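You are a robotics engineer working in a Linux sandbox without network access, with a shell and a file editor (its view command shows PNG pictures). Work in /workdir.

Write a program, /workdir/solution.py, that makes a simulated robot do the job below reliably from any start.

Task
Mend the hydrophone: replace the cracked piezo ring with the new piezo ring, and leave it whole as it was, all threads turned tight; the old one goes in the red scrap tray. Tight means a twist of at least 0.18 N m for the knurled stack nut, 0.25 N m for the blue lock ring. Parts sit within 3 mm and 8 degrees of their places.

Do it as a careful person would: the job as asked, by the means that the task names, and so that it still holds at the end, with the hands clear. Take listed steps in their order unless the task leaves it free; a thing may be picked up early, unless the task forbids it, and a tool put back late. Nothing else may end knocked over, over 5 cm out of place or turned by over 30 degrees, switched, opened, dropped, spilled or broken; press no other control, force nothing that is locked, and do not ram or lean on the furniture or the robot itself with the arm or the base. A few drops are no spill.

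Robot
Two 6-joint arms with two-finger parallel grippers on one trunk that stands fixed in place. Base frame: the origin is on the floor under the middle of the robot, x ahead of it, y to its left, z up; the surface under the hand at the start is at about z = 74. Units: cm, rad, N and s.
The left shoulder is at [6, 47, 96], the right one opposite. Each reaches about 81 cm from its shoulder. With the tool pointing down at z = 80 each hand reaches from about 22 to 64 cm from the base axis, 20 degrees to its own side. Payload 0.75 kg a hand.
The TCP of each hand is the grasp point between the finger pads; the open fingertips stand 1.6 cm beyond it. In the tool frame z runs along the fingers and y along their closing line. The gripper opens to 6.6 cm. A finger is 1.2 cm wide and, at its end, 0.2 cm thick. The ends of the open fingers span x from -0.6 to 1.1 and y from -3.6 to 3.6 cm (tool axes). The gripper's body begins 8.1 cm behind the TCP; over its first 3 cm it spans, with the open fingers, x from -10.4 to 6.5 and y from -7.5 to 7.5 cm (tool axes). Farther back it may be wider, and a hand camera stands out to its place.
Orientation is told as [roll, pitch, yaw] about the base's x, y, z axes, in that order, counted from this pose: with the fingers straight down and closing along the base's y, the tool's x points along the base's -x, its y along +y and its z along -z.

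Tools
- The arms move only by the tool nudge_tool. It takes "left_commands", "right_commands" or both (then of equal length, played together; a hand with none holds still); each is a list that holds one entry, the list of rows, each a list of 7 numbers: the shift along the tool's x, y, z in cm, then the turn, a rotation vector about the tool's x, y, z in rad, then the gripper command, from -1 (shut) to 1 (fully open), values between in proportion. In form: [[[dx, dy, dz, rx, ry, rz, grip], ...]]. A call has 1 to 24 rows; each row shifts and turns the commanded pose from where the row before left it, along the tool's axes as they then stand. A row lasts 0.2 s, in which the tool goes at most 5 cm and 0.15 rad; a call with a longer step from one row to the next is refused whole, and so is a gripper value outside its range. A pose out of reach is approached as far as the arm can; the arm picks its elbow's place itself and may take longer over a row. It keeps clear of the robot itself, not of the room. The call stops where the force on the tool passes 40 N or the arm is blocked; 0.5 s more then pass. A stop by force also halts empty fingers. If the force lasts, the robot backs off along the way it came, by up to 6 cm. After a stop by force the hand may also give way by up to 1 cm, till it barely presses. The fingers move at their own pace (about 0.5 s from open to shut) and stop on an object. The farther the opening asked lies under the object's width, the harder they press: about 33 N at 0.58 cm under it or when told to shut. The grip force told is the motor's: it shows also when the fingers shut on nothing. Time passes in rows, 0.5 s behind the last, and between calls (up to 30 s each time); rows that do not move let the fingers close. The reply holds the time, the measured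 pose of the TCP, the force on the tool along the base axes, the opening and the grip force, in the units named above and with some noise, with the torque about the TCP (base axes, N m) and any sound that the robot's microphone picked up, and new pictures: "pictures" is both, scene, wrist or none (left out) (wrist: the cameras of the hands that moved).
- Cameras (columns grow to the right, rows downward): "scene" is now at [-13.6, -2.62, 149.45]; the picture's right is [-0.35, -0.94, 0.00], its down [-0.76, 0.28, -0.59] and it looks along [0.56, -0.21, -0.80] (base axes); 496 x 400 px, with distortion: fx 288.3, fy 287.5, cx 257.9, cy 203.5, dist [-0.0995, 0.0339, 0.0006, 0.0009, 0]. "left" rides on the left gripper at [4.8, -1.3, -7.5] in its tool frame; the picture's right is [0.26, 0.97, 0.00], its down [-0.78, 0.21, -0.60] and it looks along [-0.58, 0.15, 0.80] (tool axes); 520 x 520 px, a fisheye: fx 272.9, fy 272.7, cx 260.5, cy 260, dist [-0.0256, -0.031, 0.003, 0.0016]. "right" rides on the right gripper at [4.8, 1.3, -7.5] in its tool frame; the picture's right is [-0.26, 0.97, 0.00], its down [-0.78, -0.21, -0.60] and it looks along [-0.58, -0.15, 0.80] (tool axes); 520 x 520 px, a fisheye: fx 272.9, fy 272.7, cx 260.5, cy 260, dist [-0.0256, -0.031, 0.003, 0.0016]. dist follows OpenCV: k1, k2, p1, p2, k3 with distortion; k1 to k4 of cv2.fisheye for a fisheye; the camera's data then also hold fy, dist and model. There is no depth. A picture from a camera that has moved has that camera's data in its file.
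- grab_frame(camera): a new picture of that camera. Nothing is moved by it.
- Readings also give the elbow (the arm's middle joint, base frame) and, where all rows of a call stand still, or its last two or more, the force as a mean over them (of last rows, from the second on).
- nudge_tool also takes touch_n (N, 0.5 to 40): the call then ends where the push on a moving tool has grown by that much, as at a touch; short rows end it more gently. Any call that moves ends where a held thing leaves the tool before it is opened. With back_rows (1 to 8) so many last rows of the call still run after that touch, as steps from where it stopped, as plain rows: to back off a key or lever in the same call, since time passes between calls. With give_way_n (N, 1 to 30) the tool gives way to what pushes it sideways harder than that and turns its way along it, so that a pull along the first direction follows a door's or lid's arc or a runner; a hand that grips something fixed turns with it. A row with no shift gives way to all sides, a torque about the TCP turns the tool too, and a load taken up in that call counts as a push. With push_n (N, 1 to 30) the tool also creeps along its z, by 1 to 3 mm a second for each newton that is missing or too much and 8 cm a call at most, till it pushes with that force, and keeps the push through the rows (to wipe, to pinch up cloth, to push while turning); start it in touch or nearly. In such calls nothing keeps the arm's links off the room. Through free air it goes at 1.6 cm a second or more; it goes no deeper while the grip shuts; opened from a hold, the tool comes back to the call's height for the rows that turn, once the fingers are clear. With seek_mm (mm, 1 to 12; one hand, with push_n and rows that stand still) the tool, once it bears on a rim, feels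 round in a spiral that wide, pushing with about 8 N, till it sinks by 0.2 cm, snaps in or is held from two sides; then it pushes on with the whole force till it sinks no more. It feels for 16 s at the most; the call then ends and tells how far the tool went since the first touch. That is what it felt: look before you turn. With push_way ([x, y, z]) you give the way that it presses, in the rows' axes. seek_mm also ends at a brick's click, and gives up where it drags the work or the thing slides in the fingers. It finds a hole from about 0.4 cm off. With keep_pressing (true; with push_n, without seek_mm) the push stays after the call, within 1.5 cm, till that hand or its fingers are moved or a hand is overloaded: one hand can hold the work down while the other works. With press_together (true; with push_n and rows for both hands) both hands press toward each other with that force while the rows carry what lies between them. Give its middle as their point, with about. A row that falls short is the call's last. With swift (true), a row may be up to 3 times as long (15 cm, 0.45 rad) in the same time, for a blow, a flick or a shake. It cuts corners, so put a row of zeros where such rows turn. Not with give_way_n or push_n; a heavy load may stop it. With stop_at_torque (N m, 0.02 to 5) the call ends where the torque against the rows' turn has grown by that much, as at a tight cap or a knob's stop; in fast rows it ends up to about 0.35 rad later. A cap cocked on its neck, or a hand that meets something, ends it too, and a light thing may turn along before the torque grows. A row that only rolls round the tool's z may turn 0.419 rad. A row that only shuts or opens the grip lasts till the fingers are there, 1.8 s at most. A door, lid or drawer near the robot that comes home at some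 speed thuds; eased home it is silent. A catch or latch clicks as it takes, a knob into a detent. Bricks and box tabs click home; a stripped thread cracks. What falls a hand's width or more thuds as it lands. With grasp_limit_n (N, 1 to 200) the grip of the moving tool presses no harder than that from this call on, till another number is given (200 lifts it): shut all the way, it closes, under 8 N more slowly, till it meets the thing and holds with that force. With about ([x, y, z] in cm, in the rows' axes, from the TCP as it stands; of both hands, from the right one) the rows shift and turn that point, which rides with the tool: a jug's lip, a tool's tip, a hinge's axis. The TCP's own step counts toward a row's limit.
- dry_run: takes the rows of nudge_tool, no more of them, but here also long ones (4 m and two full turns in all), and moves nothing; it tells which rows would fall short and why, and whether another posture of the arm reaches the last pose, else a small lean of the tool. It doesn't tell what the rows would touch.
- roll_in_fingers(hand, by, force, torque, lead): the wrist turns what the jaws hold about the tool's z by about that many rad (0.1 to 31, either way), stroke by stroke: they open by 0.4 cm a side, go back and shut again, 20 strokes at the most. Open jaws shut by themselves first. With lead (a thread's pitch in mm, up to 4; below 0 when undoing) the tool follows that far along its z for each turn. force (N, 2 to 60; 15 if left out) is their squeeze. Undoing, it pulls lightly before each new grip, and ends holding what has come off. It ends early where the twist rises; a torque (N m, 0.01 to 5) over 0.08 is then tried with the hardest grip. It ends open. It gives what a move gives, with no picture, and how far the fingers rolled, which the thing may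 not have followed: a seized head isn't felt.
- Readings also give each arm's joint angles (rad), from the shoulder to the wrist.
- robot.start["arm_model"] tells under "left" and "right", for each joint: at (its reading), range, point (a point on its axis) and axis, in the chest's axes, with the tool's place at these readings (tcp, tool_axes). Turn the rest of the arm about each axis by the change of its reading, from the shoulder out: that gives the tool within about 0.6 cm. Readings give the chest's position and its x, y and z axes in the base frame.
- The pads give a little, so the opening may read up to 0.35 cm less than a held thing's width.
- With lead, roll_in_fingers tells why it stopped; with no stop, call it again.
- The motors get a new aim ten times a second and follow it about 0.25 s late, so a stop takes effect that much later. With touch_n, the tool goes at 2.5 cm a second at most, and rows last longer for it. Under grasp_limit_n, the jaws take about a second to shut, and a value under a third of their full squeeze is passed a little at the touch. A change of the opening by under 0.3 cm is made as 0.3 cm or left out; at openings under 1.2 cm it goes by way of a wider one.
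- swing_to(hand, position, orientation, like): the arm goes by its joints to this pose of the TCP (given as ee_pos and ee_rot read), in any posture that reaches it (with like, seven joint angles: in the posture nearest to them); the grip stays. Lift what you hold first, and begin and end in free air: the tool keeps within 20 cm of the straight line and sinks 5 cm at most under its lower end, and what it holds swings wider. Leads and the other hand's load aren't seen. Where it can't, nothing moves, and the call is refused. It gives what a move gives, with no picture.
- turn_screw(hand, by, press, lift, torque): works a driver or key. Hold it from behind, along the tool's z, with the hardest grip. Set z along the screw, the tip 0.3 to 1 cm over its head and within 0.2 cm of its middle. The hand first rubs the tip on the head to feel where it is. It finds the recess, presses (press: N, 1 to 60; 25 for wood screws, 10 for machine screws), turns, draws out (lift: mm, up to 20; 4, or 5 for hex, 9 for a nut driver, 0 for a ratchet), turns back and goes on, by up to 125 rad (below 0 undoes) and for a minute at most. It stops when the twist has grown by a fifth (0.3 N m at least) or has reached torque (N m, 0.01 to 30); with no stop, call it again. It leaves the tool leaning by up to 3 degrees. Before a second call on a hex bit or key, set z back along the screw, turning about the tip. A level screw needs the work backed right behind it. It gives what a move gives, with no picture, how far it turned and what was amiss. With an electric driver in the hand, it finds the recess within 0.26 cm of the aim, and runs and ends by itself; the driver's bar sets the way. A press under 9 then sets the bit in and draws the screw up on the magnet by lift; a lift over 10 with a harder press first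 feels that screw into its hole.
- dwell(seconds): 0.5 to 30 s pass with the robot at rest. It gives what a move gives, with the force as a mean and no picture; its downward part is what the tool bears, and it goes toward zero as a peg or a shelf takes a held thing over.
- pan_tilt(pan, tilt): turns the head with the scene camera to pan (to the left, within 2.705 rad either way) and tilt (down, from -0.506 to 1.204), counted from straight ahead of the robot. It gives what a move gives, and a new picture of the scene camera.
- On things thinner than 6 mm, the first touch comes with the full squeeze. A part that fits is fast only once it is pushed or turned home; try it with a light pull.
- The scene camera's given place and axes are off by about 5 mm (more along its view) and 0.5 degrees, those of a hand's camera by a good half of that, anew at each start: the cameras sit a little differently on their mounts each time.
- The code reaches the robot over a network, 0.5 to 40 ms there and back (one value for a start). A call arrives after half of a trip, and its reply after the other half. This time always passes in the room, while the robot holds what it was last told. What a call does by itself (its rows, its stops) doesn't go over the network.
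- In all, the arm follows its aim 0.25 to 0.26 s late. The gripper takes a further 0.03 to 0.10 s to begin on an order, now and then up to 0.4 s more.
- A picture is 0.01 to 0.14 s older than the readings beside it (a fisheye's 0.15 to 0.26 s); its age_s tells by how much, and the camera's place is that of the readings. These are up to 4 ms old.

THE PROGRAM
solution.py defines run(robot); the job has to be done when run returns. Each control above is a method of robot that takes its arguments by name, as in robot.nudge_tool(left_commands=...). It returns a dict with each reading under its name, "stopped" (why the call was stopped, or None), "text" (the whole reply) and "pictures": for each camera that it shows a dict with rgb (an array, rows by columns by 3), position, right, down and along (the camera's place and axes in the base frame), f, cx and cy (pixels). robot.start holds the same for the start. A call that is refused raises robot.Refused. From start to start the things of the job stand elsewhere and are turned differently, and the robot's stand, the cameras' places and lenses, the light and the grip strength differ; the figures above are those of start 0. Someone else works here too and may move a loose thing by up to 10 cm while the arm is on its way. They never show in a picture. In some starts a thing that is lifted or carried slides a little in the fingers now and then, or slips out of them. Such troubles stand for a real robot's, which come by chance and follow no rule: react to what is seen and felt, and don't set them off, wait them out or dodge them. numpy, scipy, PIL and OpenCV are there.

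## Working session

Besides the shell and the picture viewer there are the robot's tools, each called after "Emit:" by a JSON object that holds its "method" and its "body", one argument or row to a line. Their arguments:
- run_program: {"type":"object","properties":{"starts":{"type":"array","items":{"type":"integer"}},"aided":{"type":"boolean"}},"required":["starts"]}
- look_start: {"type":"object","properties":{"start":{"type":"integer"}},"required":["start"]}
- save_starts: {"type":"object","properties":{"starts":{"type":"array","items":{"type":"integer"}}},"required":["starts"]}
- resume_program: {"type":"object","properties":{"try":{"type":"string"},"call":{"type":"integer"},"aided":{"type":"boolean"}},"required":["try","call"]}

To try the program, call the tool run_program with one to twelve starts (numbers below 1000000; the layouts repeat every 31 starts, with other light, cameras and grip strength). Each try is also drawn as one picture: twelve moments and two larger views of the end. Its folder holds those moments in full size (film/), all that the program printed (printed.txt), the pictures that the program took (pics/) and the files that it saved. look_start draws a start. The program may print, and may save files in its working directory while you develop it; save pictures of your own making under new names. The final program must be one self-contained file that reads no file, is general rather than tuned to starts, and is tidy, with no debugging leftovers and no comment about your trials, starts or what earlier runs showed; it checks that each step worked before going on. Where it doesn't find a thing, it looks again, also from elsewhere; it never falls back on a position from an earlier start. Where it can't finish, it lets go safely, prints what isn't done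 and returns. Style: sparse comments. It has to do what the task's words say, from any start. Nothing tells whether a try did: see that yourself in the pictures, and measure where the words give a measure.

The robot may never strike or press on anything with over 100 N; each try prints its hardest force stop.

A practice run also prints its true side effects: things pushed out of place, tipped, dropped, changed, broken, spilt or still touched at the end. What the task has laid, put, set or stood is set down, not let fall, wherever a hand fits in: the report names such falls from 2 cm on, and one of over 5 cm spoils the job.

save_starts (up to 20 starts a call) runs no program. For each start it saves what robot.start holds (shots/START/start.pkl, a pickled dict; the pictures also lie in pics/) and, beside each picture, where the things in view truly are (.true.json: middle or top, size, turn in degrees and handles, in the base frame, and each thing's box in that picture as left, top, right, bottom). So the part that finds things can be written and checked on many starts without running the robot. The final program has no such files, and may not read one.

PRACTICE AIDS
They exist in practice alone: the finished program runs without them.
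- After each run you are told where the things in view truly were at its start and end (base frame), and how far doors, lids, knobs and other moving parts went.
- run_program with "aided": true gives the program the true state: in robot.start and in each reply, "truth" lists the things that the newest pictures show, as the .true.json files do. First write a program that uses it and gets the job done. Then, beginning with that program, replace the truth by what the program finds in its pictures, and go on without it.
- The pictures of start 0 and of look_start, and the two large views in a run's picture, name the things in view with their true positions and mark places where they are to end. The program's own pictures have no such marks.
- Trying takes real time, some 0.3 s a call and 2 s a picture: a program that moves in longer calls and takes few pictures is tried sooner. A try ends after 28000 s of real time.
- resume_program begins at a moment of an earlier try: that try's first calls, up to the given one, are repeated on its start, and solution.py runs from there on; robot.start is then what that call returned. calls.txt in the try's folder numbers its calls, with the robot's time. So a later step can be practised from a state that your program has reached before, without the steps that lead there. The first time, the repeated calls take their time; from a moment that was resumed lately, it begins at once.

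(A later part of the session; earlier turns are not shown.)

```bash
cd /workdir; cat src/d_arm* src/e_find* src/f_calib*
```

```text
# How far each joint's command has to lead before friction lets the joint go.
PLAY = np.array([6.0, 14.0, 7.5, 1.6, 1.6, 5.0]) * 1e-3
SAG = np.array([0, -0.006, 0, 0, 0, 0])
SOFTNESS = np.array([0, 3.8, 4.4, 0, 0, 0]) * 1e-5  # rad per N cm
PACE = np.array([0.14, 0.14, 0.14, 0.2, 0.2, 0.35])
OPENING = 6.6
WRIST = 21.


class Link:
    """The robot, and its newest readings."""

    def __init__(self, robot):
        self.robot, self.reply = robot, robot.start

    def call(self, name, **arguments):
        try:
            reply = getattr(self.robot, name)(**arguments)
        except self.robot.Refused as refusal:
            raise Trouble(f'{name} was refused: {refusal}') from None
        if 'left_ee_pos' in reply:
            self.reply = reply
        return reply


class Arm:
    """One arm. Joints q are the motors' readings plus the offsets found by calibration."""

    def __init__(self, link, side):
        self.link, self.side = link, side
        self.kin = Kinematics(link.robot.start, side)
        self.offset = np.zeros(6)
        self.opening = self.told = OPENING
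        self.least_width = -1.
        self.solved = (None, None)
        self.command, self.bias = self.read_pose(), np.zeros(3)
        self.sights, self.mount_score = [], 0.
        view = View(link.robot.start['pictures'][side])
        p, R = self.read_pose()
        self.eye, self.gaze = self.mount = (view.p - p) @ R, R.T @ view.R

    def reading(self, name):
        return self.link.reply[f'{self.side}_{name}']

    def read_pose(self):
        R = Rotation.from_euler('xyz', self.reading('ee_rot')).as_matrix() @ DOWN
        return self.reading('ee_pos') + R @ PAD, R

    @property
    def motors(self):
        """The joint readings are coarse; the tool's reading refines them."""
        if self.solved[0] != self.link.reply['t']:
            coarse = np.array(self.reading('joint angles'))[self.kin.used]
            self.solved = self.link.reply['t'], self.kin.inverse(*self.read_pose(), coarse)[0]
        return self.solved[1]

    @property
    def q(self):
        return self.motors + self.offset

    @property
    def p(self):
        return self.kin.forward(self.q)[0]

    @property
    def R(self):
        return self.kin.forward(self.q)[1]

    @property
    def width(self):
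        return self.reading('grip_width')

    @property
    def push(self):
        return self.reading('wrist_force')[2]

    @property
    def twist(self):
        return self.reading('ft_torque')[2]

    def facing(self, p):
        return bearing(p - self.kin.shoulder)

    def solve(self, p, R, near=None, room=0.06):
        """Joints for a pose, or None. Without near, the usual elbow-up posture with the wrist bent down."""
        if near is None:
            near = np.array([self.facing(p - WRIST * R[:, 2]) * self.kin.axes[0][2], 0.5, 1.3, 0, 1.2, 0])
            for _ in range(2):
                near[5] += rotvec(self.kin.forward(near)[1].T @ R)[2]
            q, miss = self.kin.inverse(p, R, near)
            q[5] = wrap(q[5])
            miss += q[4] < 0.25
        else:
            q, miss = self.kin.inverse(p, R, near)
        return q if miss < 0.02 and self.kin.room(q - self.offset) > room else None

    def reaches(self, p, R, *levels):
        """True if the pose, also at these other levels, leaves all joints some room and the elbow bent."""
        if gap(p - WRIST * R[:, 2], self.kin.shoulder) > 64:
            return False
        return all(q is not None and q[2] > 0.45 for q in (self.solve(at(p, z), R, room=0.12) for z in (p[2], *levels)))

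    def line(self, p, R, step, start=None):
        """Joints along the straight way to a pose."""
        q = self.q if start is None else start
        p0, R0 = self.kin.forward(q)
        turn, way = rotvec(R0.T @ R), []
        for s in np.linspace(0, 1, 2 + int(max(norm(p - p0) / step, norm(turn) / 0.12)))[1:]:
            q = self.solve(p0 + s * (p - p0), R0 @ rotation(s * turn), q, room=0.01)
            if q is None:
                raise Trouble(f'the {self.side} hand cannot reach {np.round(p, 1)}')
            way.append(q)
        return way

    def ascent(self, level):
        """Joints straight up to a level, or up and a little back where the arm is stretched."""
        for back in range(8):
            p = at(self.p, level) - back * heading(self.facing(self.p))
            q = self.solve(p, self.R, self.q, room=0.01)
            if q is not None and q[2] > 0.3:
                break
        return self.line(p, self.R, 3.)

    def sweep(self, p, R, start, haste):
        """Joints on the way to a pose in free air: the tool goes straight and turns as the joints do."""
        q = self.solve(p, R)
        if q is None:
            raise Trouble(f'the {self.side} hand cannot reach {np.round(p, 1)}')
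        p0, way = self.kin.forward(start)[0], []
        for s in np.linspace(0, 1, 2 + int(max(norm(p - p0) / 4, np.abs((q - start) / PACE).max()) / haste))[1:]:
            between = start + s * (q - start)
            straight = self.solve(p0 + s * (p - p0), self.kin.forward(between)[1], between)
            way.append(between if straight is None else straight)
        return way

    def send(self, aims=(), may_stop=False, **options):
        """Command motor angles in turn; a plain number among them is an opening for the jaws."""
        if self.opening != self.told or not len(aims):
            aims = [self.opening, *aims]
        rows = []
        for aim in aims:
            p0, R0 = self.command
            if np.isscalar(aim):
                self.opening = self.told = aim
            else:
                p, R = self.kin.forward(aim + SAG)
                self.command = p + self.bias, R
            p, R = self.command
            shift, turn = (p - R @ PAD - p0 + R0 @ PAD) @ R0, rotvec(R0.T @ R)
            n = 1 + int(max(norm(shift) / 4.9, norm(turn) / (0.44 if options.get('swift') else 0.148)))
            grip = float(np.clip(2 * self.opening / OPENING - 1, -1, 1))
            rows += [[*(shift @ rotation(turn * i / n) / n).tolist(), *(turn / n).tolist(), grip] for i in range(n)]
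        for chunk in np.array_split(rows, 1 + (len(rows) - 1) // 24):
            reply = self.link.call('nudge_tool', **{f'{self.side}_commands': [chunk.tolist()]}, **options)
            if reply['stopped']:
                self.command, self.bias = self.read_pose(), np.zeros(3)
                break
        if self.width < self.least_width:
            self.least_width = -1.
            raise Dropped(f'the {self.side} hand lost its load at {np.round(self.p, 1)}')
        if reply['stopped'] and not may_stop:
            raise Trouble(f'the {self.side} hand was stopped at {np.round(self.p, 1)}: {reply["stopped"]}')
        return reply

    def follow(self, way, exact=False, **options):
        """Take the joints along a way, leading each by its play; an exact move ends in the middle of the play."""
        rest, lead, aims = self.motors, np.zeros(6), []
        for q in way:
            if np.isscalar(q):
                aims.append(q)
                continue
            moves = np.abs(q - self.offset - rest) > 0.2 * PLAY
            lead = np.where(moves, np.sign(q - self.offset - rest), lead)
            if exact and not aims:
                aims.append(rest + 0.8 * lead * PLAY)
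            rest = np.where(moves, q - self.offset, rest)
            aims.append(rest + lead * PLAY)
        return self.send([*aims, aims[-1], *[rest + 0.3 * lead * PLAY] * exact], **options)

    def shift(self, p, R=None, step=3., **options):
        return self.follow(self.line(p, self.R if R is None else R, step), **options)

    def settle(self, p, R, within=0.1, step=1., tries=5):
        """Move till the readings agree with a pose; true if they do. Only then is what the misses taught kept."""
        bias = self.bias
        for tried in range(tries + 1):
            if norm((self.p - p) / within) < 1 and norm(rotvec(self.R.T @ R)) < 0.04:
                return True
            if tried < tries:
                self.follow(self.line(p, R, step), exact=True)
                miss = np.clip(p - self.p, -0.6, 0.6)
                self.bias = self.bias + np.where(np.abs(miss) > 0.25, 0.7, 0.35) * miss
        if norm(self.p - p) > 0.25:
            self.bias = bias
        return False

    def orbit(self, p, yaw, by, step, rise=0., start=None):
        """Joints that turn the upright tool about the vertical through p."""
        q, way = self.q if start is None else start, []
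        for s in np.linspace(0, 1, 2 + int(abs(by) / step))[1:]:
            q = self.solve(p + s * rise * UP, tool(yaw + s * by), q, room=0.01)
            if q is None:
                raise Trouble(f'the {self.side} wrist cannot turn that far')
            way.append(q)
        return way

    def pressing(self, way, force):
        """A way along a surface, with the joints strained so that the tool bears straight down on it."""
        return [q - force * SOFTNESS * self.kin.forward(q, True)[2][2] for q in way]

    def go(self, p, R, level, haste=1.):
        """Up to a level, across and down again, unless the hand is as good as there."""
        way = [self.q]
        if gap(self.p, p) > 4 or norm(rotvec(self.R.T @ R)) > 0.3:
            if self.p[2] < level - 0.7:
                way += self.ascent(level)
                way += way[-1:]
            way += self.sweep(at(p, max(level, p[2])), R, way[-1], haste)
        if norm(self.kin.forward(way[-1])[0] - p) > 0.8:
            way += way[1:][-1:] + self.line(p, R, 3., way[-1])
        if way[1:]:
            self.follow(way[1:], swift=True)
        if norm(self.p - p) > 2.5:
            raise Trouble(f'the {self.side} arm got no further than {np.round(self.p, 1)}')

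    def open(self, opening=OPENING):
        self.opening, self.least_width = opening, -1.
        self.send()

    def grip(self, force, low, high):
        """Shut the jaws; true if they stop between these widths."""
        self.opening = 0.
        self.send(grasp_limit_n=force)
        held = low <= self.width <= high
        self.least_width = low - 0.3 if held else -1.
        return held

    def relax(self):
        """Take the strain off whatever the hand touches."""
        self.send([self.motors])

    def look(self):
        view = View(self.send(pictures='wrist')['pictures'][self.side])
        view.motors, view.width = self.motors, self.width
        return self.posed(view)

    def posed(self, view):
        p, R = self.kin.forward(view.motors + self.offset)
        view.p, view.R, view.hand = p + R @ self.eye, R @ self.gaze, (p, R, view.width)
        return view


WHOLE = Shape([(2.6, 0, 0, 4.2), (2.83, 0, 4.2, 5.6), (2.1, 0, 5.6, 10.7), (1.75, 0, 10.7, 11.5),
               (2.117, 1.9, 10.7, 12.6)],
              [(2.117, 12.6), (1.898, 12.6), (1.75, 11.5), (2.83, 5.6), (2.83, 4.2)],
              [(2.117, 10.7, 12.6), (2.83, 4.2, 5.6)], 12.6)
GLAND_LEVEL = 2.1
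TRAY_HALF, TRAY_FLOOR, TRAY_HEIGHT = (5.5, 4.25), 0.4, 2.4
CELL = 0.25
BENCH = np.stack(np.mgrid[20:78:CELL, -56:46:CELL], -1)
Mat = namedtuple('Mat', 'front right left')
Tray = namedtuple('Tray', 'middle angle')


def from_above(view, z):
    """Log colours of the bench as the view shows it at a level, and the cells that it does see."""
    X = np.dstack([BENCH, np.full(BENCH.shape[:2], z)])
    return np.log(view.sample(view.image, view.project(X)) + 10), view.sees(X)


def mat_mask(colour, seen):
    r, g, b = np.moveaxis(colour, -1, 0)
    middle = seen & (b - r > 0.15) & (np.abs(BENCH - (42, -8)) < (12, 18)).all(-1)
    return (b - r > 0.3 * np.median(np.r_[(b - r)[middle], 0.5])) & (b - g > -0.02)


def find_mat(view):
    mask = mat_mask(*from_above(view, TABLE))
    x, y = BENCH[:, 0, 0], BENCH[0, :, 1]
    across = cv2.medianBlur((mask[(x > 31) & (x < 54)].mean(0) > 0.2).astype(np.uint8)[None], 13)[0]
    right, left = y[(across == 0) & (y < -8)].max(initial=y[0]), y[(across == 0) & (y > -8)].min(initial=y[-1])
    along = mask[:, (y > right) & (y < left)].mean(1)
    return Mat(x[(along < 0.4) & (x < 36)].max(initial=x[0]), right, left) if left - right > 30 else None


def over_mat(mat, xy, margin):
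    return (xy[..., 0] > mat.front + margin) & (xy[..., 1] > mat.right + margin) & (xy[..., 1] < mat.left - margin)


def largest_patch(mask, bridge):
    """Cells of the largest patch, with gaps of up to bridge closed."""
    joined = cv2.dilate(mask.astype(np.uint8), np.ones((int(bridge / CELL) | 1,) * 2, np.uint8))
    labels = cv2.connectedComponents(joined)[1] * mask
    return BENCH[labels == 1 + np.bincount(labels.ravel(), minlength=2)[1:].argmax()]


def find_cage(view, mat):
    """The hydrophone's foot, roughly, from the yellow of its cage."""
    colour, seen = from_above(view, TABLE + 10)
    r, g, b = np.moveaxis(colour, -1, 0)
    hue = (r - g > -0.12) & (r + b - 2 * g < -0.1) & (b < cv2.blur(b, (49, 49)) - 0.3)
    yellow = (g - b) * (hue & seen & over_mat(mat, BENCH, -3) & (BENCH[..., 0] < 64))
    cells = largest_patch(yellow > max(0.15, np.sort(yellow, None)[-60] / 3), 1.3)
    return at(cells.mean(0), TABLE) if len(cells) * CELL ** 2 > 3 else None


def find_tray(view, mat):
    colour, seen = from_above(view, TABLE + TRAY_HEIGHT / 2)
    r, g, b = np.moveaxis(colour, -1, 0)
    cells = largest_patch(seen & over_mat(mat, BENCH, -3.5) & (r - g > 0.15) & (r + b - 2 * g > 0.2), 0.8)
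    if len(cells) < 100:
        return None
    corners = cv2.boxPoints(cv2.minAreaRect(cells.astype(np.float32)))
    short, long = sorted(np.diff(corners[:3], axis=0), key=norm)
    return Tray(at(corners.mean(0), TABLE), bearing(long)) if 7.5 < norm(short) and 10 < norm(long) < 15 else None


def find_strays(view, mat, known, white):
    """Small things on the mat that the known blocks do not account for, the plainest first."""
    colour, seen = from_above(view, TABLE + 0.8)
    on_mat, inner = mat_mask(colour, seen), cv2.blur(colour, (5, 5))
    steps = np.round(2.4 / CELL * np.array([heading(a)[:2] for a in np.arange(12) * np.pi / 6])).astype(int)
    around = np.array([np.roll(colour, s, (0, 1)) for s in steps])
    merit = np.sort(inner.min(-1) - around.min(-1) if white else norm(around - inner, axis=-1), 0)[1]
    merit = cv2.GaussianBlur(np.maximum(merit, 0), (0, 0), 1.5)
    beside_mat = np.sum([np.roll(on_mat, s, (0, 1)) for s in steps], 0) > 1
    merit *= seen & beside_mat & over_mat(mat, BENCH, -3) & (BENCH[..., 0] < 72)
    peaks = (merit > (0.06 if white else 0.15)) & (merit == cv2.dilate(merit, np.ones((13, 13), np.uint8)))
    places = [at(xy, TABLE) for xy in BENCH[peaks][np.argsort(-merit[peaks])]]
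    return [p for p in places if clearance(np.linspace(p + 0.8 * UP, view.p, 120), 0, known) > 0.5]


def find_gland(views, foot):
    """The way that the black cable gland points, or None."""
    angles = np.arange(180) * np.pi / 90
    X = foot + GLAND_LEVEL * UP + np.array([[r * heading(a) for r in (3.3, 3.6, 3.9)] for a in angles])
    merit, count = np.zeros(180), np.zeros(180)
    for view in views:
        seen = (view.sees(X) & unhidden(WHOLE, (X - foot).reshape(-1, 3), view.p - foot).reshape(180, 3)).all(1)
        light = np.log(view.sample(view.image, view.project(X))[..., 2] + 10).mean(1)
        seen = seen & np.roll(seen, 8) & np.roll(seen, -8)
        merit += seen * (np.minimum(np.roll(light, 8), np.roll(light, -8)) - light)
        count += seen
    merit = np.convolve(np.tile(merit / np.maximum(count, 1), 3), np.hanning(11) / 5, 'same')[180:360]
    return angles[merit.argmax()] if merit.max() > 0.25 else None


MOUNT_SPREAD = np.array([0.35, 0.35, 0.35, 0.006, 0.006, 0.006])
OFFSET_SPREAD = rad([3, 1, 1, 3, 2, 4])


def fit_mount(arm, views):
    """Find where the camera really sits from the outline of the fingers, which is the same in all views."""
    view = copy(views[0])
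    view.image = np.mean([v.image for v in views], 0)
    points, tangents = [], []
    for side in (-1, 1):
        for (a, b), n in zip(FINGER_LINES, (10, 4, 10)):
            points.append((np.linspace(a, b, n) + [0, view.width / 2, 0]) * [1, side, 1])
            tangents.append(np.tile(unit(b - a) * [side, 1, side], (n, 1)))
    points, tangents = np.vstack(points), np.vstack(tangents)

    def seen(m):
        view.p, view.R = arm.mount[0] + m[:3], arm.mount[1] @ rotation(m[3:])
        return view.normals(points, tangents)

    normal = seen(np.zeros(6))[1]
    light = np.log(view.image.mean(2) + 15)
    shifts = np.mgrid[-16:17, -16:17, -8:9].reshape(3, -1).T * [0.08, 0.06, 0.14]
    uv = view.project(points - shifts[:, None])
    contrast = np.tanh(3 * (view.sample(light, uv + 2 * normal) - view.sample(light, uv - 2 * normal))).mean(1)
    m = np.r_[shifts[np.argmax(contrast - 0.05 * (shifts ** 2).sum(1))], 0, 0, 0]
    uv, normal = seen(m)
    for reach in (3, 2, 2):
        offset, strength = view.edges(uv, normal, reach, np.ones(3) / 3)
        found, way = uv + offset[:, None] * normal, normal * (strength > 4)[:, None]
        fit = least_squares(lambda m: np.r_[((seen(m)[0] - found) * way).sum(1) / 0.4, m / MOUNT_SPREAD], m,
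                            loss='soft_l1')
        m = fit.x
        uv, normal = seen(m)
    score = np.mean((np.abs(fit.fun[:-6]) < 1.5) & (strength > 4))
    if score > arm.mount_score:
        arm.eye, arm.gaze, arm.mount_score = view.p, view.R, score


def fit_joints(arm):
    """Joint offsets from arm.sights: groups of (motors, point in the camera's frame), each of the cage's top.

    The first joint's offset does not show in them; it is taken to leave the fingertips where they are read.
    """
    def facing(offset):
        return arm.facing(arm.kin.forward(arm.sights[0][0][0] + offset)[0])

    def tops(offset):
        for group in arm.sights:
            poses = [arm.kin.forward(motors + offset) for motors, _ in group]
            points = np.array([point for _, point in group])
            seen = np.array([p + R @ (arm.eye + arm.gaze @ point) for (p, R), point in zip(poses, points)])
            rays = unit(np.array([R @ arm.gaze @ point for (_, R), point in zip(poses, points)]))
            yield seen, rays, norm(points, axis=1)

    def misfit(x):
        out = [x[:6] / OFFSET_SPREAD, [(facing(x[:6]) - facing(0)) / 0.01]]
        for (seen, rays, distance), xy in zip(tops(x[:6]), x[6:].reshape(-1, 2)):
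            e = seen - at(xy, TABLE + WHOLE.top)
            out.append(((e - 0.75 * (e * rays).sum(1, keepdims=True) * rays) / (0.003 * distance[:, None])).ravel())
        return np.concatenate(out)

    x = np.r_[arm.offset, np.ravel([np.median(seen, 0)[:2] for seen, _, _ in tops(arm.offset)])]
    for loss in ('linear', 'cauchy'):
        x = least_squares(misfit, x, loss=loss, f_scale=2, x_scale=np.r_[OFFSET_SPREAD, np.ones(len(x) - 6)]).x
    arm.offset = x[:6]
    return at(x[-2:], TABLE), norm(misfit(x)[7:].reshape(-1, 3), axis=1)[-len(arm.sights[-1]):]
```

```bash
cd /workdir; cat src/g_room* src/h_plan* src/i_part* src/j_job*
```

```text
# The hand as balls (x, y, z, radius) in the tool's frame; a finger's y counts from its inner face.
FINGER_BALLS = np.array([(0.4, 0.1, 1.2, 0.55), (0.3, 0.3, 0.3, 0.85), (0.2, 0.6, -1, 1.35), (0.1, 1, -2.6, 1.9),
                         (0.2, 1.5, -4.6, 2.4), (0.5, 1.6, -6.3, 2.6)])
BODY_BALLS = np.array([*[(0, y, -9.6, 2.2) for y in (-5.5, -2, 2, 5.5)], (4.4, 0, -8.6, 2.5), (-4.5, 0, -11, 2.6),
                       (-9.2, 0, -11.2, 2.7), (0, 0, -13, 4), (0, 0, -17, 4), (0, 0, -21, 4.5)])


def hand_balls(p, R, opening):
    finger = FINGER_BALLS + [0, opening / 2, 0, 0]
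    balls = np.vstack([finger, finger * [1, -1, 1, 1], BODY_BALLS])
    return np.asarray(p)[..., None, :] + (balls[:, :3] - PAD) @ np.swapaxes(R, -1, -2), balls[:, 3]


# What is in the way is a list of upright blocks: x, y, half length, half width, angle, rounding, top.
def post(xy, radius, top):
    return [xy[0], xy[1], 0, 0, 0, radius, top]


def box(x0, x1, y0, y1, top):
    return [(x0 + x1) / 2, (y0 + y1) / 2, (x1 - x0) / 2, (y1 - y0) / 2, 0, 0, top]


def tray_block(tray):
    return [*tray.middle[:2], *TRAY_HALF, tray.angle, 0, TABLE + TRAY_HEIGHT]


def tray_walls(tray):
    (a, b), top = TRAY_HALF, TABLE + TRAY_HEIGHT
    return [[*(tray.middle + d * heading(tray.angle + turn))[:2], 0.15, length, tray.angle + turn, 0, top]
            for d, length, turn in ((a, b, 0), (b, a, np.pi / 2), (a, b, np.pi), (b, a, -np.pi / 2))]


def body_blocks(foot, gland=None, stack=None):
    """The hydrophone: whole, or with what is left of its stack."""
    stub = post(foot, 4.2, TABLE + 2.9) if gland is None else post(foot + 3.3 * heading(gland), 0.9, TABLE + 2.9)
    if stack is None or stack and stack[-1].height > 2:
        return [stub, post(foot, 2.8, TABLE + 5.6), post(foot, 2.2, TABLE + WHOLE.top)]
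    return [stub, post(foot, 2.6, TABLE + 4.8), post(foot, 1.5, TABLE + stack_top(stack)),
            post(foot, 0.4, TABLE + STUD_TOP)]


def hand_blocks(p, R, opening):
    return [post(c, r, c[2] + r) for c, r in zip(*hand_balls(p, R, opening))]


def surroundings(mat, back=55.):
    """The robot's stand, the kits on either side of the mat, and the leaflet that leans back behind it."""
    return [box(-20, 19.5, -70, 70, TABLE + 10), box(20, 80, mat.right - 40, mat.right - 4.5, TABLE + 5),
            box(20, 80, mat.left + 3, mat.left + 40, TABLE + 1.6), box(47, 80, mat.left + 5, mat.left + 40, TABLE + 11),
            *[box(max(back, 55) + 2 * i, 99, -70, 70, TABLE + 4 * i + 4) for i in range(7)]]


def clearance(centres, radii, blocks):
    """The least distance from a set of balls (the last axis but one) to the blocks."""
    x, y, length, width, angle, rounding, top = np.array(blocks, float).T
    dx, dy, above = centres[..., :1] - x, centres[..., 1:2] - y, centres[..., 2:] - top
    u = np.abs(dx * np.cos(angle) + dy * np.sin(angle)) - length
    v = np.abs(dy * np.cos(angle) - dx * np.sin(angle)) - width
    side = np.hypot(np.maximum(u, 0), np.maximum(v, 0)) - rounding
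    return (np.where(above > 0, np.hypot(np.maximum(side, 0), above), side).min(-1) - radii).min(-1)


LEANS = rad([0, 8, 15, 22, 29, 35, 42, 50])
HOLD_LEAN = rad(46)
CRUISE = TABLE + 15
HAND_OPENING, HOLD_OPENING = 4.4, 3.3
# The room to spare, and the holder's angle to the line from its shoulder, that are tried in turn.
HOLD_CHOICES = [(2., 36), (1.5, 36), (1., 36), (1., 48), (1., 24), (0.6, 36), (1., 60), (0.6, 48), (0.6, 24), (0.6, 60)]
Plan = namedtuple('Plan', 'worker holder mover station heading route spots margin')


def best_pose(arm, p, lean, blocks, opening):
    """The clearance and the orientation of the roomiest way to stand at p with this lean."""
    swings = rad(np.arange(-150, 151, 7.5))
    poses = np.array([tool(arm.facing(p) + swing, lean) for swing in swings])
    room = clearance(*hand_balls(p, poses, opening), blocks)
    for i in np.argsort((0.1 + lean) * np.abs(swings) - np.minimum(room, 2)):
        if room[i] > 0 and arm.reaches(p, poses[i], CRUISE + p[2] - TABLE):
            return room[i], poses[i]
    return -1., None


def best_poses(arms, points, blocks, opening=HAND_OPENING):
    """The arm, and an orientation for each point, to take a thing from one to the next with the same lean."""
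    best = (0., None, None)
    for arm in arms:
        for lean in LEANS:
            if max(gap(p, arm.kin.shoulder) for p in points) < 58 + 22 * np.sin(lean):
                rooms, poses = zip(*[best_pose(arm, p, lean, blocks, opening) for p in points])
                if min(rooms) > 1.2:
                    return arm, poses
                if min(rooms) > best[0] + 0.1 * bool(best[1]):
                    best = min(rooms), arm, poses
    return best[1:]


def hold_pose(foot, way, back=0.):
    """Where the holder pinches the cable gland, which points at it."""
    R = flipped(way, HOLD_LEAN)
    return foot - 3.5 * heading(way) + 1.75 * UP - back * R[:, 2], R


def drag_route(arm, start, goal, blocks, margin=1.):
    """The shortest way for the hydrophone, straight or with one bend, that keeps its gland off the blocks."""
    bends = (start + goal) / 2 + np.array([(x, y, 0) for x in range(-14, 15, 2) for y in range(-14, 15, 2)])
    bends = bends[norm((bends - arm.kin.shoulder)[:, :2], axis=1) < max(64, gap(start, arm.kin.shoulder))]
    room = clearance(np.r_[np.linspace(start, bends, 12), np.linspace(bends, goal, 12)].swapaxes(0, 1), 4.2, blocks)
    bends = bends[room > min(margin, clearance(start[None], 4.2, blocks) - 0.1)]
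    return len(bends) and [start, min(bends, key=lambda p: gap(p, start) ** 2 + gap(p, goal) ** 2), goal]


def parking(worker, station, way, mat, blocks, margin):
    """Places for two tall and six small parts that the upright hand can get at, or None."""
    places = np.array([at((x, y), TABLE) for x in np.arange(26, 53, 1.25) for y in np.arange(-46, 30, 1.25)])
    places = places[over_mat(mat, places, 2 + margin) & (norm(places - station, axis=1) < 26)
                    & (unit(places - station + 1e-6) @ heading(way) > -0.6)]
    places = places[clearance(places[:, None], 3, blocks) > margin]
    distance = norm((places - worker.kin.shoulder)[:, :2], axis=1)
    poses = np.array([tool(worker.facing(station) + swing) for swing in rad(np.arange(-135, 136, 22.5))])
    balls = hand_balls(places[:, None] + 0.3 * UP, poses, HAND_OPENING)
    room = clearance(*balls, blocks)
    for way_out in np.arange(8) * np.pi / 4:
        free, spots = room, []
        for radius, height, apart in [(2.9, 7.8, 7.), (1.9, 7., 6.)] + [(1.4, 1.4, 4.5 + margin / 2)] * 6:
            usable = np.flatnonzero((free.max(1) > margin) & (distance > 33) & (distance < 56 - (height > 2)))
            if not len(usable):
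                break
            spots.append(places[usable[np.argmax(places[usable] @ heading(way_out + 0.2))]])
            free = np.minimum(free, clearance(*balls, [post(spots[-1], radius, TABLE + height)]))
            free = np.where(norm(places - spots[-1], axis=1, keepdims=True) < apart, -1, free)
        else:
            return spots
    return None


def make_plan(arms, mat, foot, tray, ring):
    """Choose the arms' roles, where the hydrophone is worked on, and where its parts are laid out."""
    fixed = surroundings(mat) + [tray_block(tray)]
    loose = [tray_block(tray), post(ring, 1.4, TABLE + 1.4), box(0, mat.front, -70, 70, TABLE + 1)]
    stations = np.array([at((x, y), TABLE) for x in np.arange(29, 54) for y in np.arange(-34, 24)])
    picker, poses = best_poses(arms, [ring + 0.4 * UP], surroundings(mat, ring[0] + 3) + tray_walls(tray))
    if not picker:
        raise Trouble('the new piezo ring is out of reach')
    picking, choices = hand_balls(ring + 0.4 * UP, poses[0], HAND_OPENING), []
    for station in stations[over_mat(mat, stations, 4.5)]:
        worker, holder = sorted(arms, key=lambda arm: gap(station, arm.kin.shoulder))
        stretch = {arm: max(gap(p, arm.kin.shoulder) for p in (foot, station)) for arm in arms}
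        mover = min(arms, key=lambda arm: stretch[arm] + 4 * (arm is holder))
        if 40 < gap(station, worker.kin.shoulder) < 54.5 and gap(station, holder.kin.shoulder) < 72:
            cramped = station[0] > 50 or gap(station, holder.kin.shoulder) > 69
            cramped += clearance(*picking, body_blocks(station)) < 1
            cost = gap(station, foot) + max(0, stretch[mover] - 57) + 10 * cramped
            choices += [(cost, worker, holder, mover, station)] * int(stretch[mover] < 67)
    for margin, swing in HOLD_CHOICES:
        for _, worker, holder, mover, station in sorted(choices, key=lambda choice: choice[0]):
            route = clearance(station[None], 4.2, loose) > margin and drag_route(mover, foot, station, loose, margin / 2)
            for way in holder.facing(station) + rad([swing, -swing]) if route else ():
                hand = [hold_pose(station, way + turn, back) for turn in (-0.1, 0.1) for back in (0, 4)]
                if min(clearance(*hand_balls(p, R, HOLD_OPENING), fixed) for p, R in hand) < margin / 2:
                    continue
                if np.cos(way - worker.facing(station)) > 0.7 or not all(holder.reaches(p, R) for p, R in hand):
                    continue
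                blocks = fixed + body_blocks(station) + [loose[1]] + hand_blocks(*hold_pose(station, way), 1.2)
                spots = parking(worker, station, way, mat, blocks, margin)
                if spots:
                    return Plan(worker, holder, mover, station, way, route, spots, margin)
    raise Trouble('there is no room to work on the hydrophone')


STUD_TOP = 10.9
CAP_TOP = 11.8
# The level at which it is gripped when tight, pitch, turns, the widths that the jaws read on it, least twist in N m.
Thread = namedtuple('Thread', 'level pitch turns widths twist')
NUT_THREAD = Thread(10.45, 0.1, 6., (2.2, 2.58), 0.18)
RING_THREAD = Thread(4.6, 0.2, 3., (5.3, 5.9), 0.25)
CAP = Shape([(1.84, 0, 0, 6.52)], [(1.84, 0), (1.84, 6.52), (1.51, 7.)], [(1.84, 0, 6.52)], 7.)
CAGE = Shape([(2.117, 1.9, 5.9, 7.8)], [(2.117, 7.8), (1.898, 7.8)], [(2.117, 5.9, 7.8)], 7.8)


def disc(radius, height):
    rims = [(radius, height), (radius, 0), (0.31, height)]
    return Shape([(radius, 0.31, 0, height)], rims, [(radius, 0, height)], height)


def stack_top(stack):
    return stack[-1].seat + stack[-1].height if stack else 5.5


def flange(stack):
    """The top of the body, which the discs of this stack hide in part."""
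    return Shape([(2.44, 0, 0, 4.8), (1.45, 0, 4.8, stack_top(stack))], [(2.44, 4.8)], [], 4.8)


class Part:
    """Its seat is its height on the hydrophone; the fingertips take it at depth under its top and read width."""

    def __init__(self, name, shape, seat, depth, width, force=200, thread=None):
        self.name, self.shape, self.seat, self.width = name, shape, seat, width
        self.force, self.thread, self.height, self.opening = force, thread, shape.top, width + 1.7
        self.grip = (shape.top - depth) * UP
        self.radius, self.skirt = (2.9, 0.6) if shape is CAGE else (shape.solids[0][0], 0.)
        self.foot = self.spot = self.hang = self.lost = None
        self.undone, self.askew = 0., False

    def block(self):
        return post(self.foot, self.radius, TABLE + self.height)


def piezo(name, seat):
    return Part(name, disc(1.418, 1.4), seat, 0.95, 2.7, 20)


def hydrophone():
    """What sits on the body, from the bottom up. The blue lock ring comes off with the cage."""
    return [piezo('lower piezo ring', 5.5), Part('brass electrode', disc(1.385, 0.8), 6.9, 0.45, 2.7),
            piezo('upper piezo ring', 7.7), Part('green insulator', disc(1.4, 1.), 9.1, 0.65, 2.7),
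            Part('stack nut', disc(1.27, 0.9), 10.1, 0.55, 2.45, thread=NUT_THREAD),
            Part('black cap', CAP, 4.8, 2., 3.55), Part('yellow cage', CAGE, 4.8, 1.3, 4.15, thread=RING_THREAD)]


HEAD_LOOKS = [(0., 0.93), (-0.3, 0.85), (0.2, 1.05)]
# Looks at the cage for calibration: height over it, turn of the hand, distance in front of it.
FIRST_LOOKS = [(7, 0, 0), (7, 1.2, 0), (11, 0.5, 4), (8, -0.5, 3), (6, -1.2, 0)]
ROUND_LOOKS = [(4.5, -2.7, 0), (4.5, -1.35, 0), (10, -0.4, 3), (4.5, 0, 0), (4.5, 1.35, 0), (4.5, 2.7, 0)]
# The same for the holder: height, turn, distance, lean.
SIDE_LOOKS = [(8, 0, 9, 0.55), (4, 0.3, 7, 0.7), (4, -0.3, 7, 0.6), (6, 0.1, 12, 0.9), (3, 0, 6, 0.77)]


class Bench:
    """Where things are, and how the arms get about between them."""

    def __init__(self, robot):
        self.link = Link(robot)
        self.arms = [Arm(self.link, side) for side in ('left', 'right')]
        self.stack, self.new = hydrophone(), piezo('new piezo ring', None)
        self.lying = []
        self.mat = self.tray = self.foot = self.gland = self.worker = self.holder = self.way = self.parallax = None
        self.holding = False

    def things(self, but=None):
        blocks = body_blocks(self.foot, self.gland, self.stack) + tray_walls(self.tray)
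        if self.holding:
            blocks += hand_blocks(*hold_pose(self.foot, self.way), 1.2)
        return blocks + [part.block() for part in self.lying if part is not but and part.foot is not None]

    def blocks(self, back=0., but=None):
        return surroundings(self.mat, back) + self.things(but)

    def rise(self, arm):
        if arm.p[2] < CRUISE - 0.7:
            arm.follow(arm.ascent(CRUISE))

    def go_home(self, arm):
        arm.go(at((30, 40 * np.sign(arm.kin.shoulder[1])), TABLE + 28), tool(0), CRUISE)

    def go(self, arm, p, R, level=CRUISE, haste=1.):
        """The other arm makes way, unless it holds the hydrophone."""
        for other in self.arms:
            if other is not arm and not (self.holding and other is self.holder):
                self.go_home(other)
        arm.go(p, R, level, haste)

    def unhold(self):
        if self.holding:
            arm = self.holder
            self.go_home(self.worker)
            arm.relax()
            arm.open(HOLD_OPENING)
            arm.shift(arm.p - 4.5 * arm.R[:, 2], step=1.5)
            self.holding = False
            self.go_home(arm)

    def nearest_arm(self, point):
        free = [arm for arm in self.arms if not (self.holding and arm is self.holder)]
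        return min(free, key=lambda arm: gap(arm.kin.shoulder, point) + 25 * (not arm.sights))

    def look_at(self, point, height=17.):
        """A view of a place on the bench, from as nearly above it as an arm gets."""
        arm = self.nearest_arm(point)
        for lean in rad(np.arange(0, 61, 10)):
            R = tool(arm.facing(point), lean)
            p = at(point, TABLE) - height / np.cos(lean) * R[:, 2]
            path = np.linspace(at(arm.p, p[2]), p, 12)
            if self.holding and clearance(*hand_balls(path, R, OPENING), self.blocks()).min() < 1.5:
                continue
            if arm.reaches(p, R):
                self.rise(arm)
                arm.opening = OPENING
                self.go(arm, p, R, p[2] if self.holding else CRUISE)
                return arm.look()
        return None

    def circling(self):
        """Views down on the hydrophone from all round, the first from the holder's side."""
        arm = self.worker
        for yaw in self.way + rad([0, 90, -90, 180]) if arm else ():
            p, R = self.foot + (WHOLE.top + 3) * UP - 2 * heading(yaw), tool(yaw)
            if arm.reaches(p, R):
                arm.opening = OPENING
                self.go(arm, p, R)
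                yield arm.look()

    def searching(self, *hints):
        """Views of these places, then round the hydrophone, then of the whole mat."""
        places = [at((x, y), TABLE) for x in (38, 56) for y in np.linspace(self.mat.right + 9, self.mat.left - 9, 3)]
        if self.holding:
            yield from filter(None, map(self.look_at, hints))
            self.unhold()
        yield from filter(None, map(self.look_at, hints))
        yield from self.circling()
        yield from filter(None, map(self.look_at, sorted(places, key=lambda place: gap(place, hints[0]))))

    def survey(self):
        """The mat, the hydrophone and the tray, roughly, from the head; gives that view."""
        for arm in self.arms:
            self.go_home(arm)
        for pan, tilt in HEAD_LOOKS:
            view = View(self.link.call('pan_tilt', pan=pan, tilt=tilt)['pictures']['scene'])
            mat = find_mat(view)
            foot, tray = (find_cage(view, mat), find_tray(view, mat)) if mat else (None, None)
            if foot is not None and tray:
                self.mat, self.foot, self.tray = mat, foot, tray
                return view
        raise Trouble('the hydrophone and the scrap tray are not both in sight')

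    def see_tray(self):
        for view in self.searching(self.tray.middle, self.tray.middle):
            tray = find_tray(view, self.mat)
            if tray and gap(tray.middle, self.tray.middle) < 3.5:
                self.tray = tray
                return
            self.tray = tray or self.tray
        raise Trouble('the scrap tray is not in sight')

    def spot_in(self, view, part, places=()):
        """Find a part that lies somewhere in this view, or half hidden at one of these places; true if it is there."""
        gland, *known = self.things(part) + [tray_block(self.tray)] * (part.spot is None)
        places = [*find_strays(view, self.mat, [gland, *known], part is self.new)[:5], *places]
        fits = [locate(view, part.shape, place, 1.5, 0.8) for place in places if gap(place, view.p) < 45]
        fits = [fit for fit in fits if fit and fit.score > 0.45 and clearance(fit.foot[None], 0.8, known) > 0]
        if fits:
            fit = max(fits, key=lambda fit: fit.score)
            part.foot = at(standing(view, part.shape, fit, TABLE), TABLE)
        return bool(fits)

    def seek(self, part, *hints):
        close = [self.foot + (3.2 + part.radius) * heading(a) for a in np.arange(10) * TURN / 10 if self.worker]
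        if not any(self.spot_in(view, part, close) for view in self.searching(*hints)):
            raise Trouble(f'the {part.name} is not in sight')

    def notice_moved(self, view, load):
        """True if a lying part that should show in the view, past the hand's load, is found elsewhere in it."""
        for part in self.lying:
            foot, top = part.foot, part.foot + part.height * UP
            sight = np.linspace(top, view.p, 60)
            rim = top + part.radius * np.array([heading(a) for a in range(7)])
            if view.sees(rim).all() and norm(sight - load, axis=1).min() > 3.5:
                if clearance(sight, 0.7, self.things(part)) > 0 and not locate(view, part.shape, foot, 1., 0.8):
                    if self.spot_in(view, part) and gap(part.foot, foot) > 1.5:
                        return True
        return False

    def calibrate(self, arm, poses):
        """Look at the cage from these poses and fit the arm to what it saw; gives the hydrophone's foot, or None."""
        views, foot, before, arm.opening = [], None, arm.offset, OPENING
        for p, R in poses:
            self.go(arm, p, R)
            views.append(arm.look())
        if arm.mount_score < 0.8:
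            fit_mount(arm, views)
        arm.sights.append([])
        for wide in (True, False, False):
            arm.sights[-1] = []
            for view in map(arm.posed, views):
                guess = find_cage(view, self.mat) if wide else foot
                fit = guess is not None and locate(view, WHOLE, guess, *((3, 1.6, 0.14) if wide else (0.8, 0.6, 0.04)))
                if fit:
                    arm.sights[-1].append((view.motors, (fit.foot + WHOLE.top * fit.axis - view.p) @ view.R))
            if len(arm.sights[-1]) < 3:
                break
            foot, misses = fit_joints(arm)
            if not wide and (misses < 2).sum() >= max(4, len(views) - 1):
                return foot, [arm.posed(view) for view in views]
        arm.sights.pop()
        arm.offset = before
        return None, views

    def top_poses(self, arm, looks):
        facing = arm.facing(self.foot)
        for height, turn, distance in looks:
            p, R = self.foot + (WHOLE.top + height) * UP - distance * heading(facing + turn), tool(facing + turn)
            nearer = (p - back * heading(facing) for back in range(40))
            yield next(p for p in nearer if arm.reaches(p, R)), R

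    def calibrate_from_above(self, arm, looks):
        for _ in range(3):
            foot, views = self.calibrate(arm, self.top_poses(arm, looks))
            if foot is not None:
                self.foot = foot
                return views
            tray = self.tray
            self.survey()
            self.tray = tray
        raise Trouble('the hydrophone could not be measured')

    def side_poses(self):
        poses = [(self.foot + (WHOLE.top + height) * UP - distance * heading(self.way + turn),
                  flipped(self.way + turn, lean)) for height, turn, distance, lean in SIDE_LOOKS]
        return [(p, R) for p, R in poses
                if self.holder.reaches(p, R) and clearance(*hand_balls(p, R, OPENING), self.blocks()) > 2]

    def see_hydrophone(self, view):
        """Renew the place of the hydrophone, whatever is left on it, from a view."""
        tall = self.stack and self.stack[-1].height > 2
        shape, seat = (self.stack[-1].shape, self.stack[-1].seat) if tall else (flange(self.stack), 0.)
        fit = locate(view, shape, self.foot + seat * UP, 2.5, 0.5)
        if not fit or fit.score < 0.45:
            raise Trouble('the hydrophone is not where it was')
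        self.foot = at(standing(view, shape, fit, TABLE + seat), TABLE)

    def see_gland(self):
        """The way that the cable gland points, or None."""
        for view in self.circling():
            self.see_hydrophone(view)
            gland = find_gland([view], self.foot)
            if gland is not None:
                return gland
        return None

    def calibrate_holder(self):
        """Fit the holder to looks from above and from its side, and turn its frame into line with the worker's."""
        arm = self.holder
        if not arm.sights:
            self.calibrate(arm, self.top_poses(arm, FIRST_LOOKS))
        foot = self.calibrate(arm, self.side_poses())[0]
        if foot is None or gap(foot, self.foot) > 4.5:
            raise Trouble('the holding hand could not measure the hydrophone')
        turn = arm.facing(self.foot) - arm.facing(foot)
        arm.offset[0] += turn * arm.kin.axes[0][2]
        self.parallax = arm.kin.shoulder + rotation(turn * UP) @ (foot - arm.kin.shoulder) - self.foot

    def find_all(self):
        scene = self.survey()
        hints = find_strays(scene, self.mat, body_blocks(self.foot) + [tray_block(self.tray)], True)
        self.calibrate_from_above(self.nearest_arm(self.foot), FIRST_LOOKS)
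        self.see_tray()
        self.seek(self.new, *hints[:3], self.foot)
        self.lying = [self.new]
```

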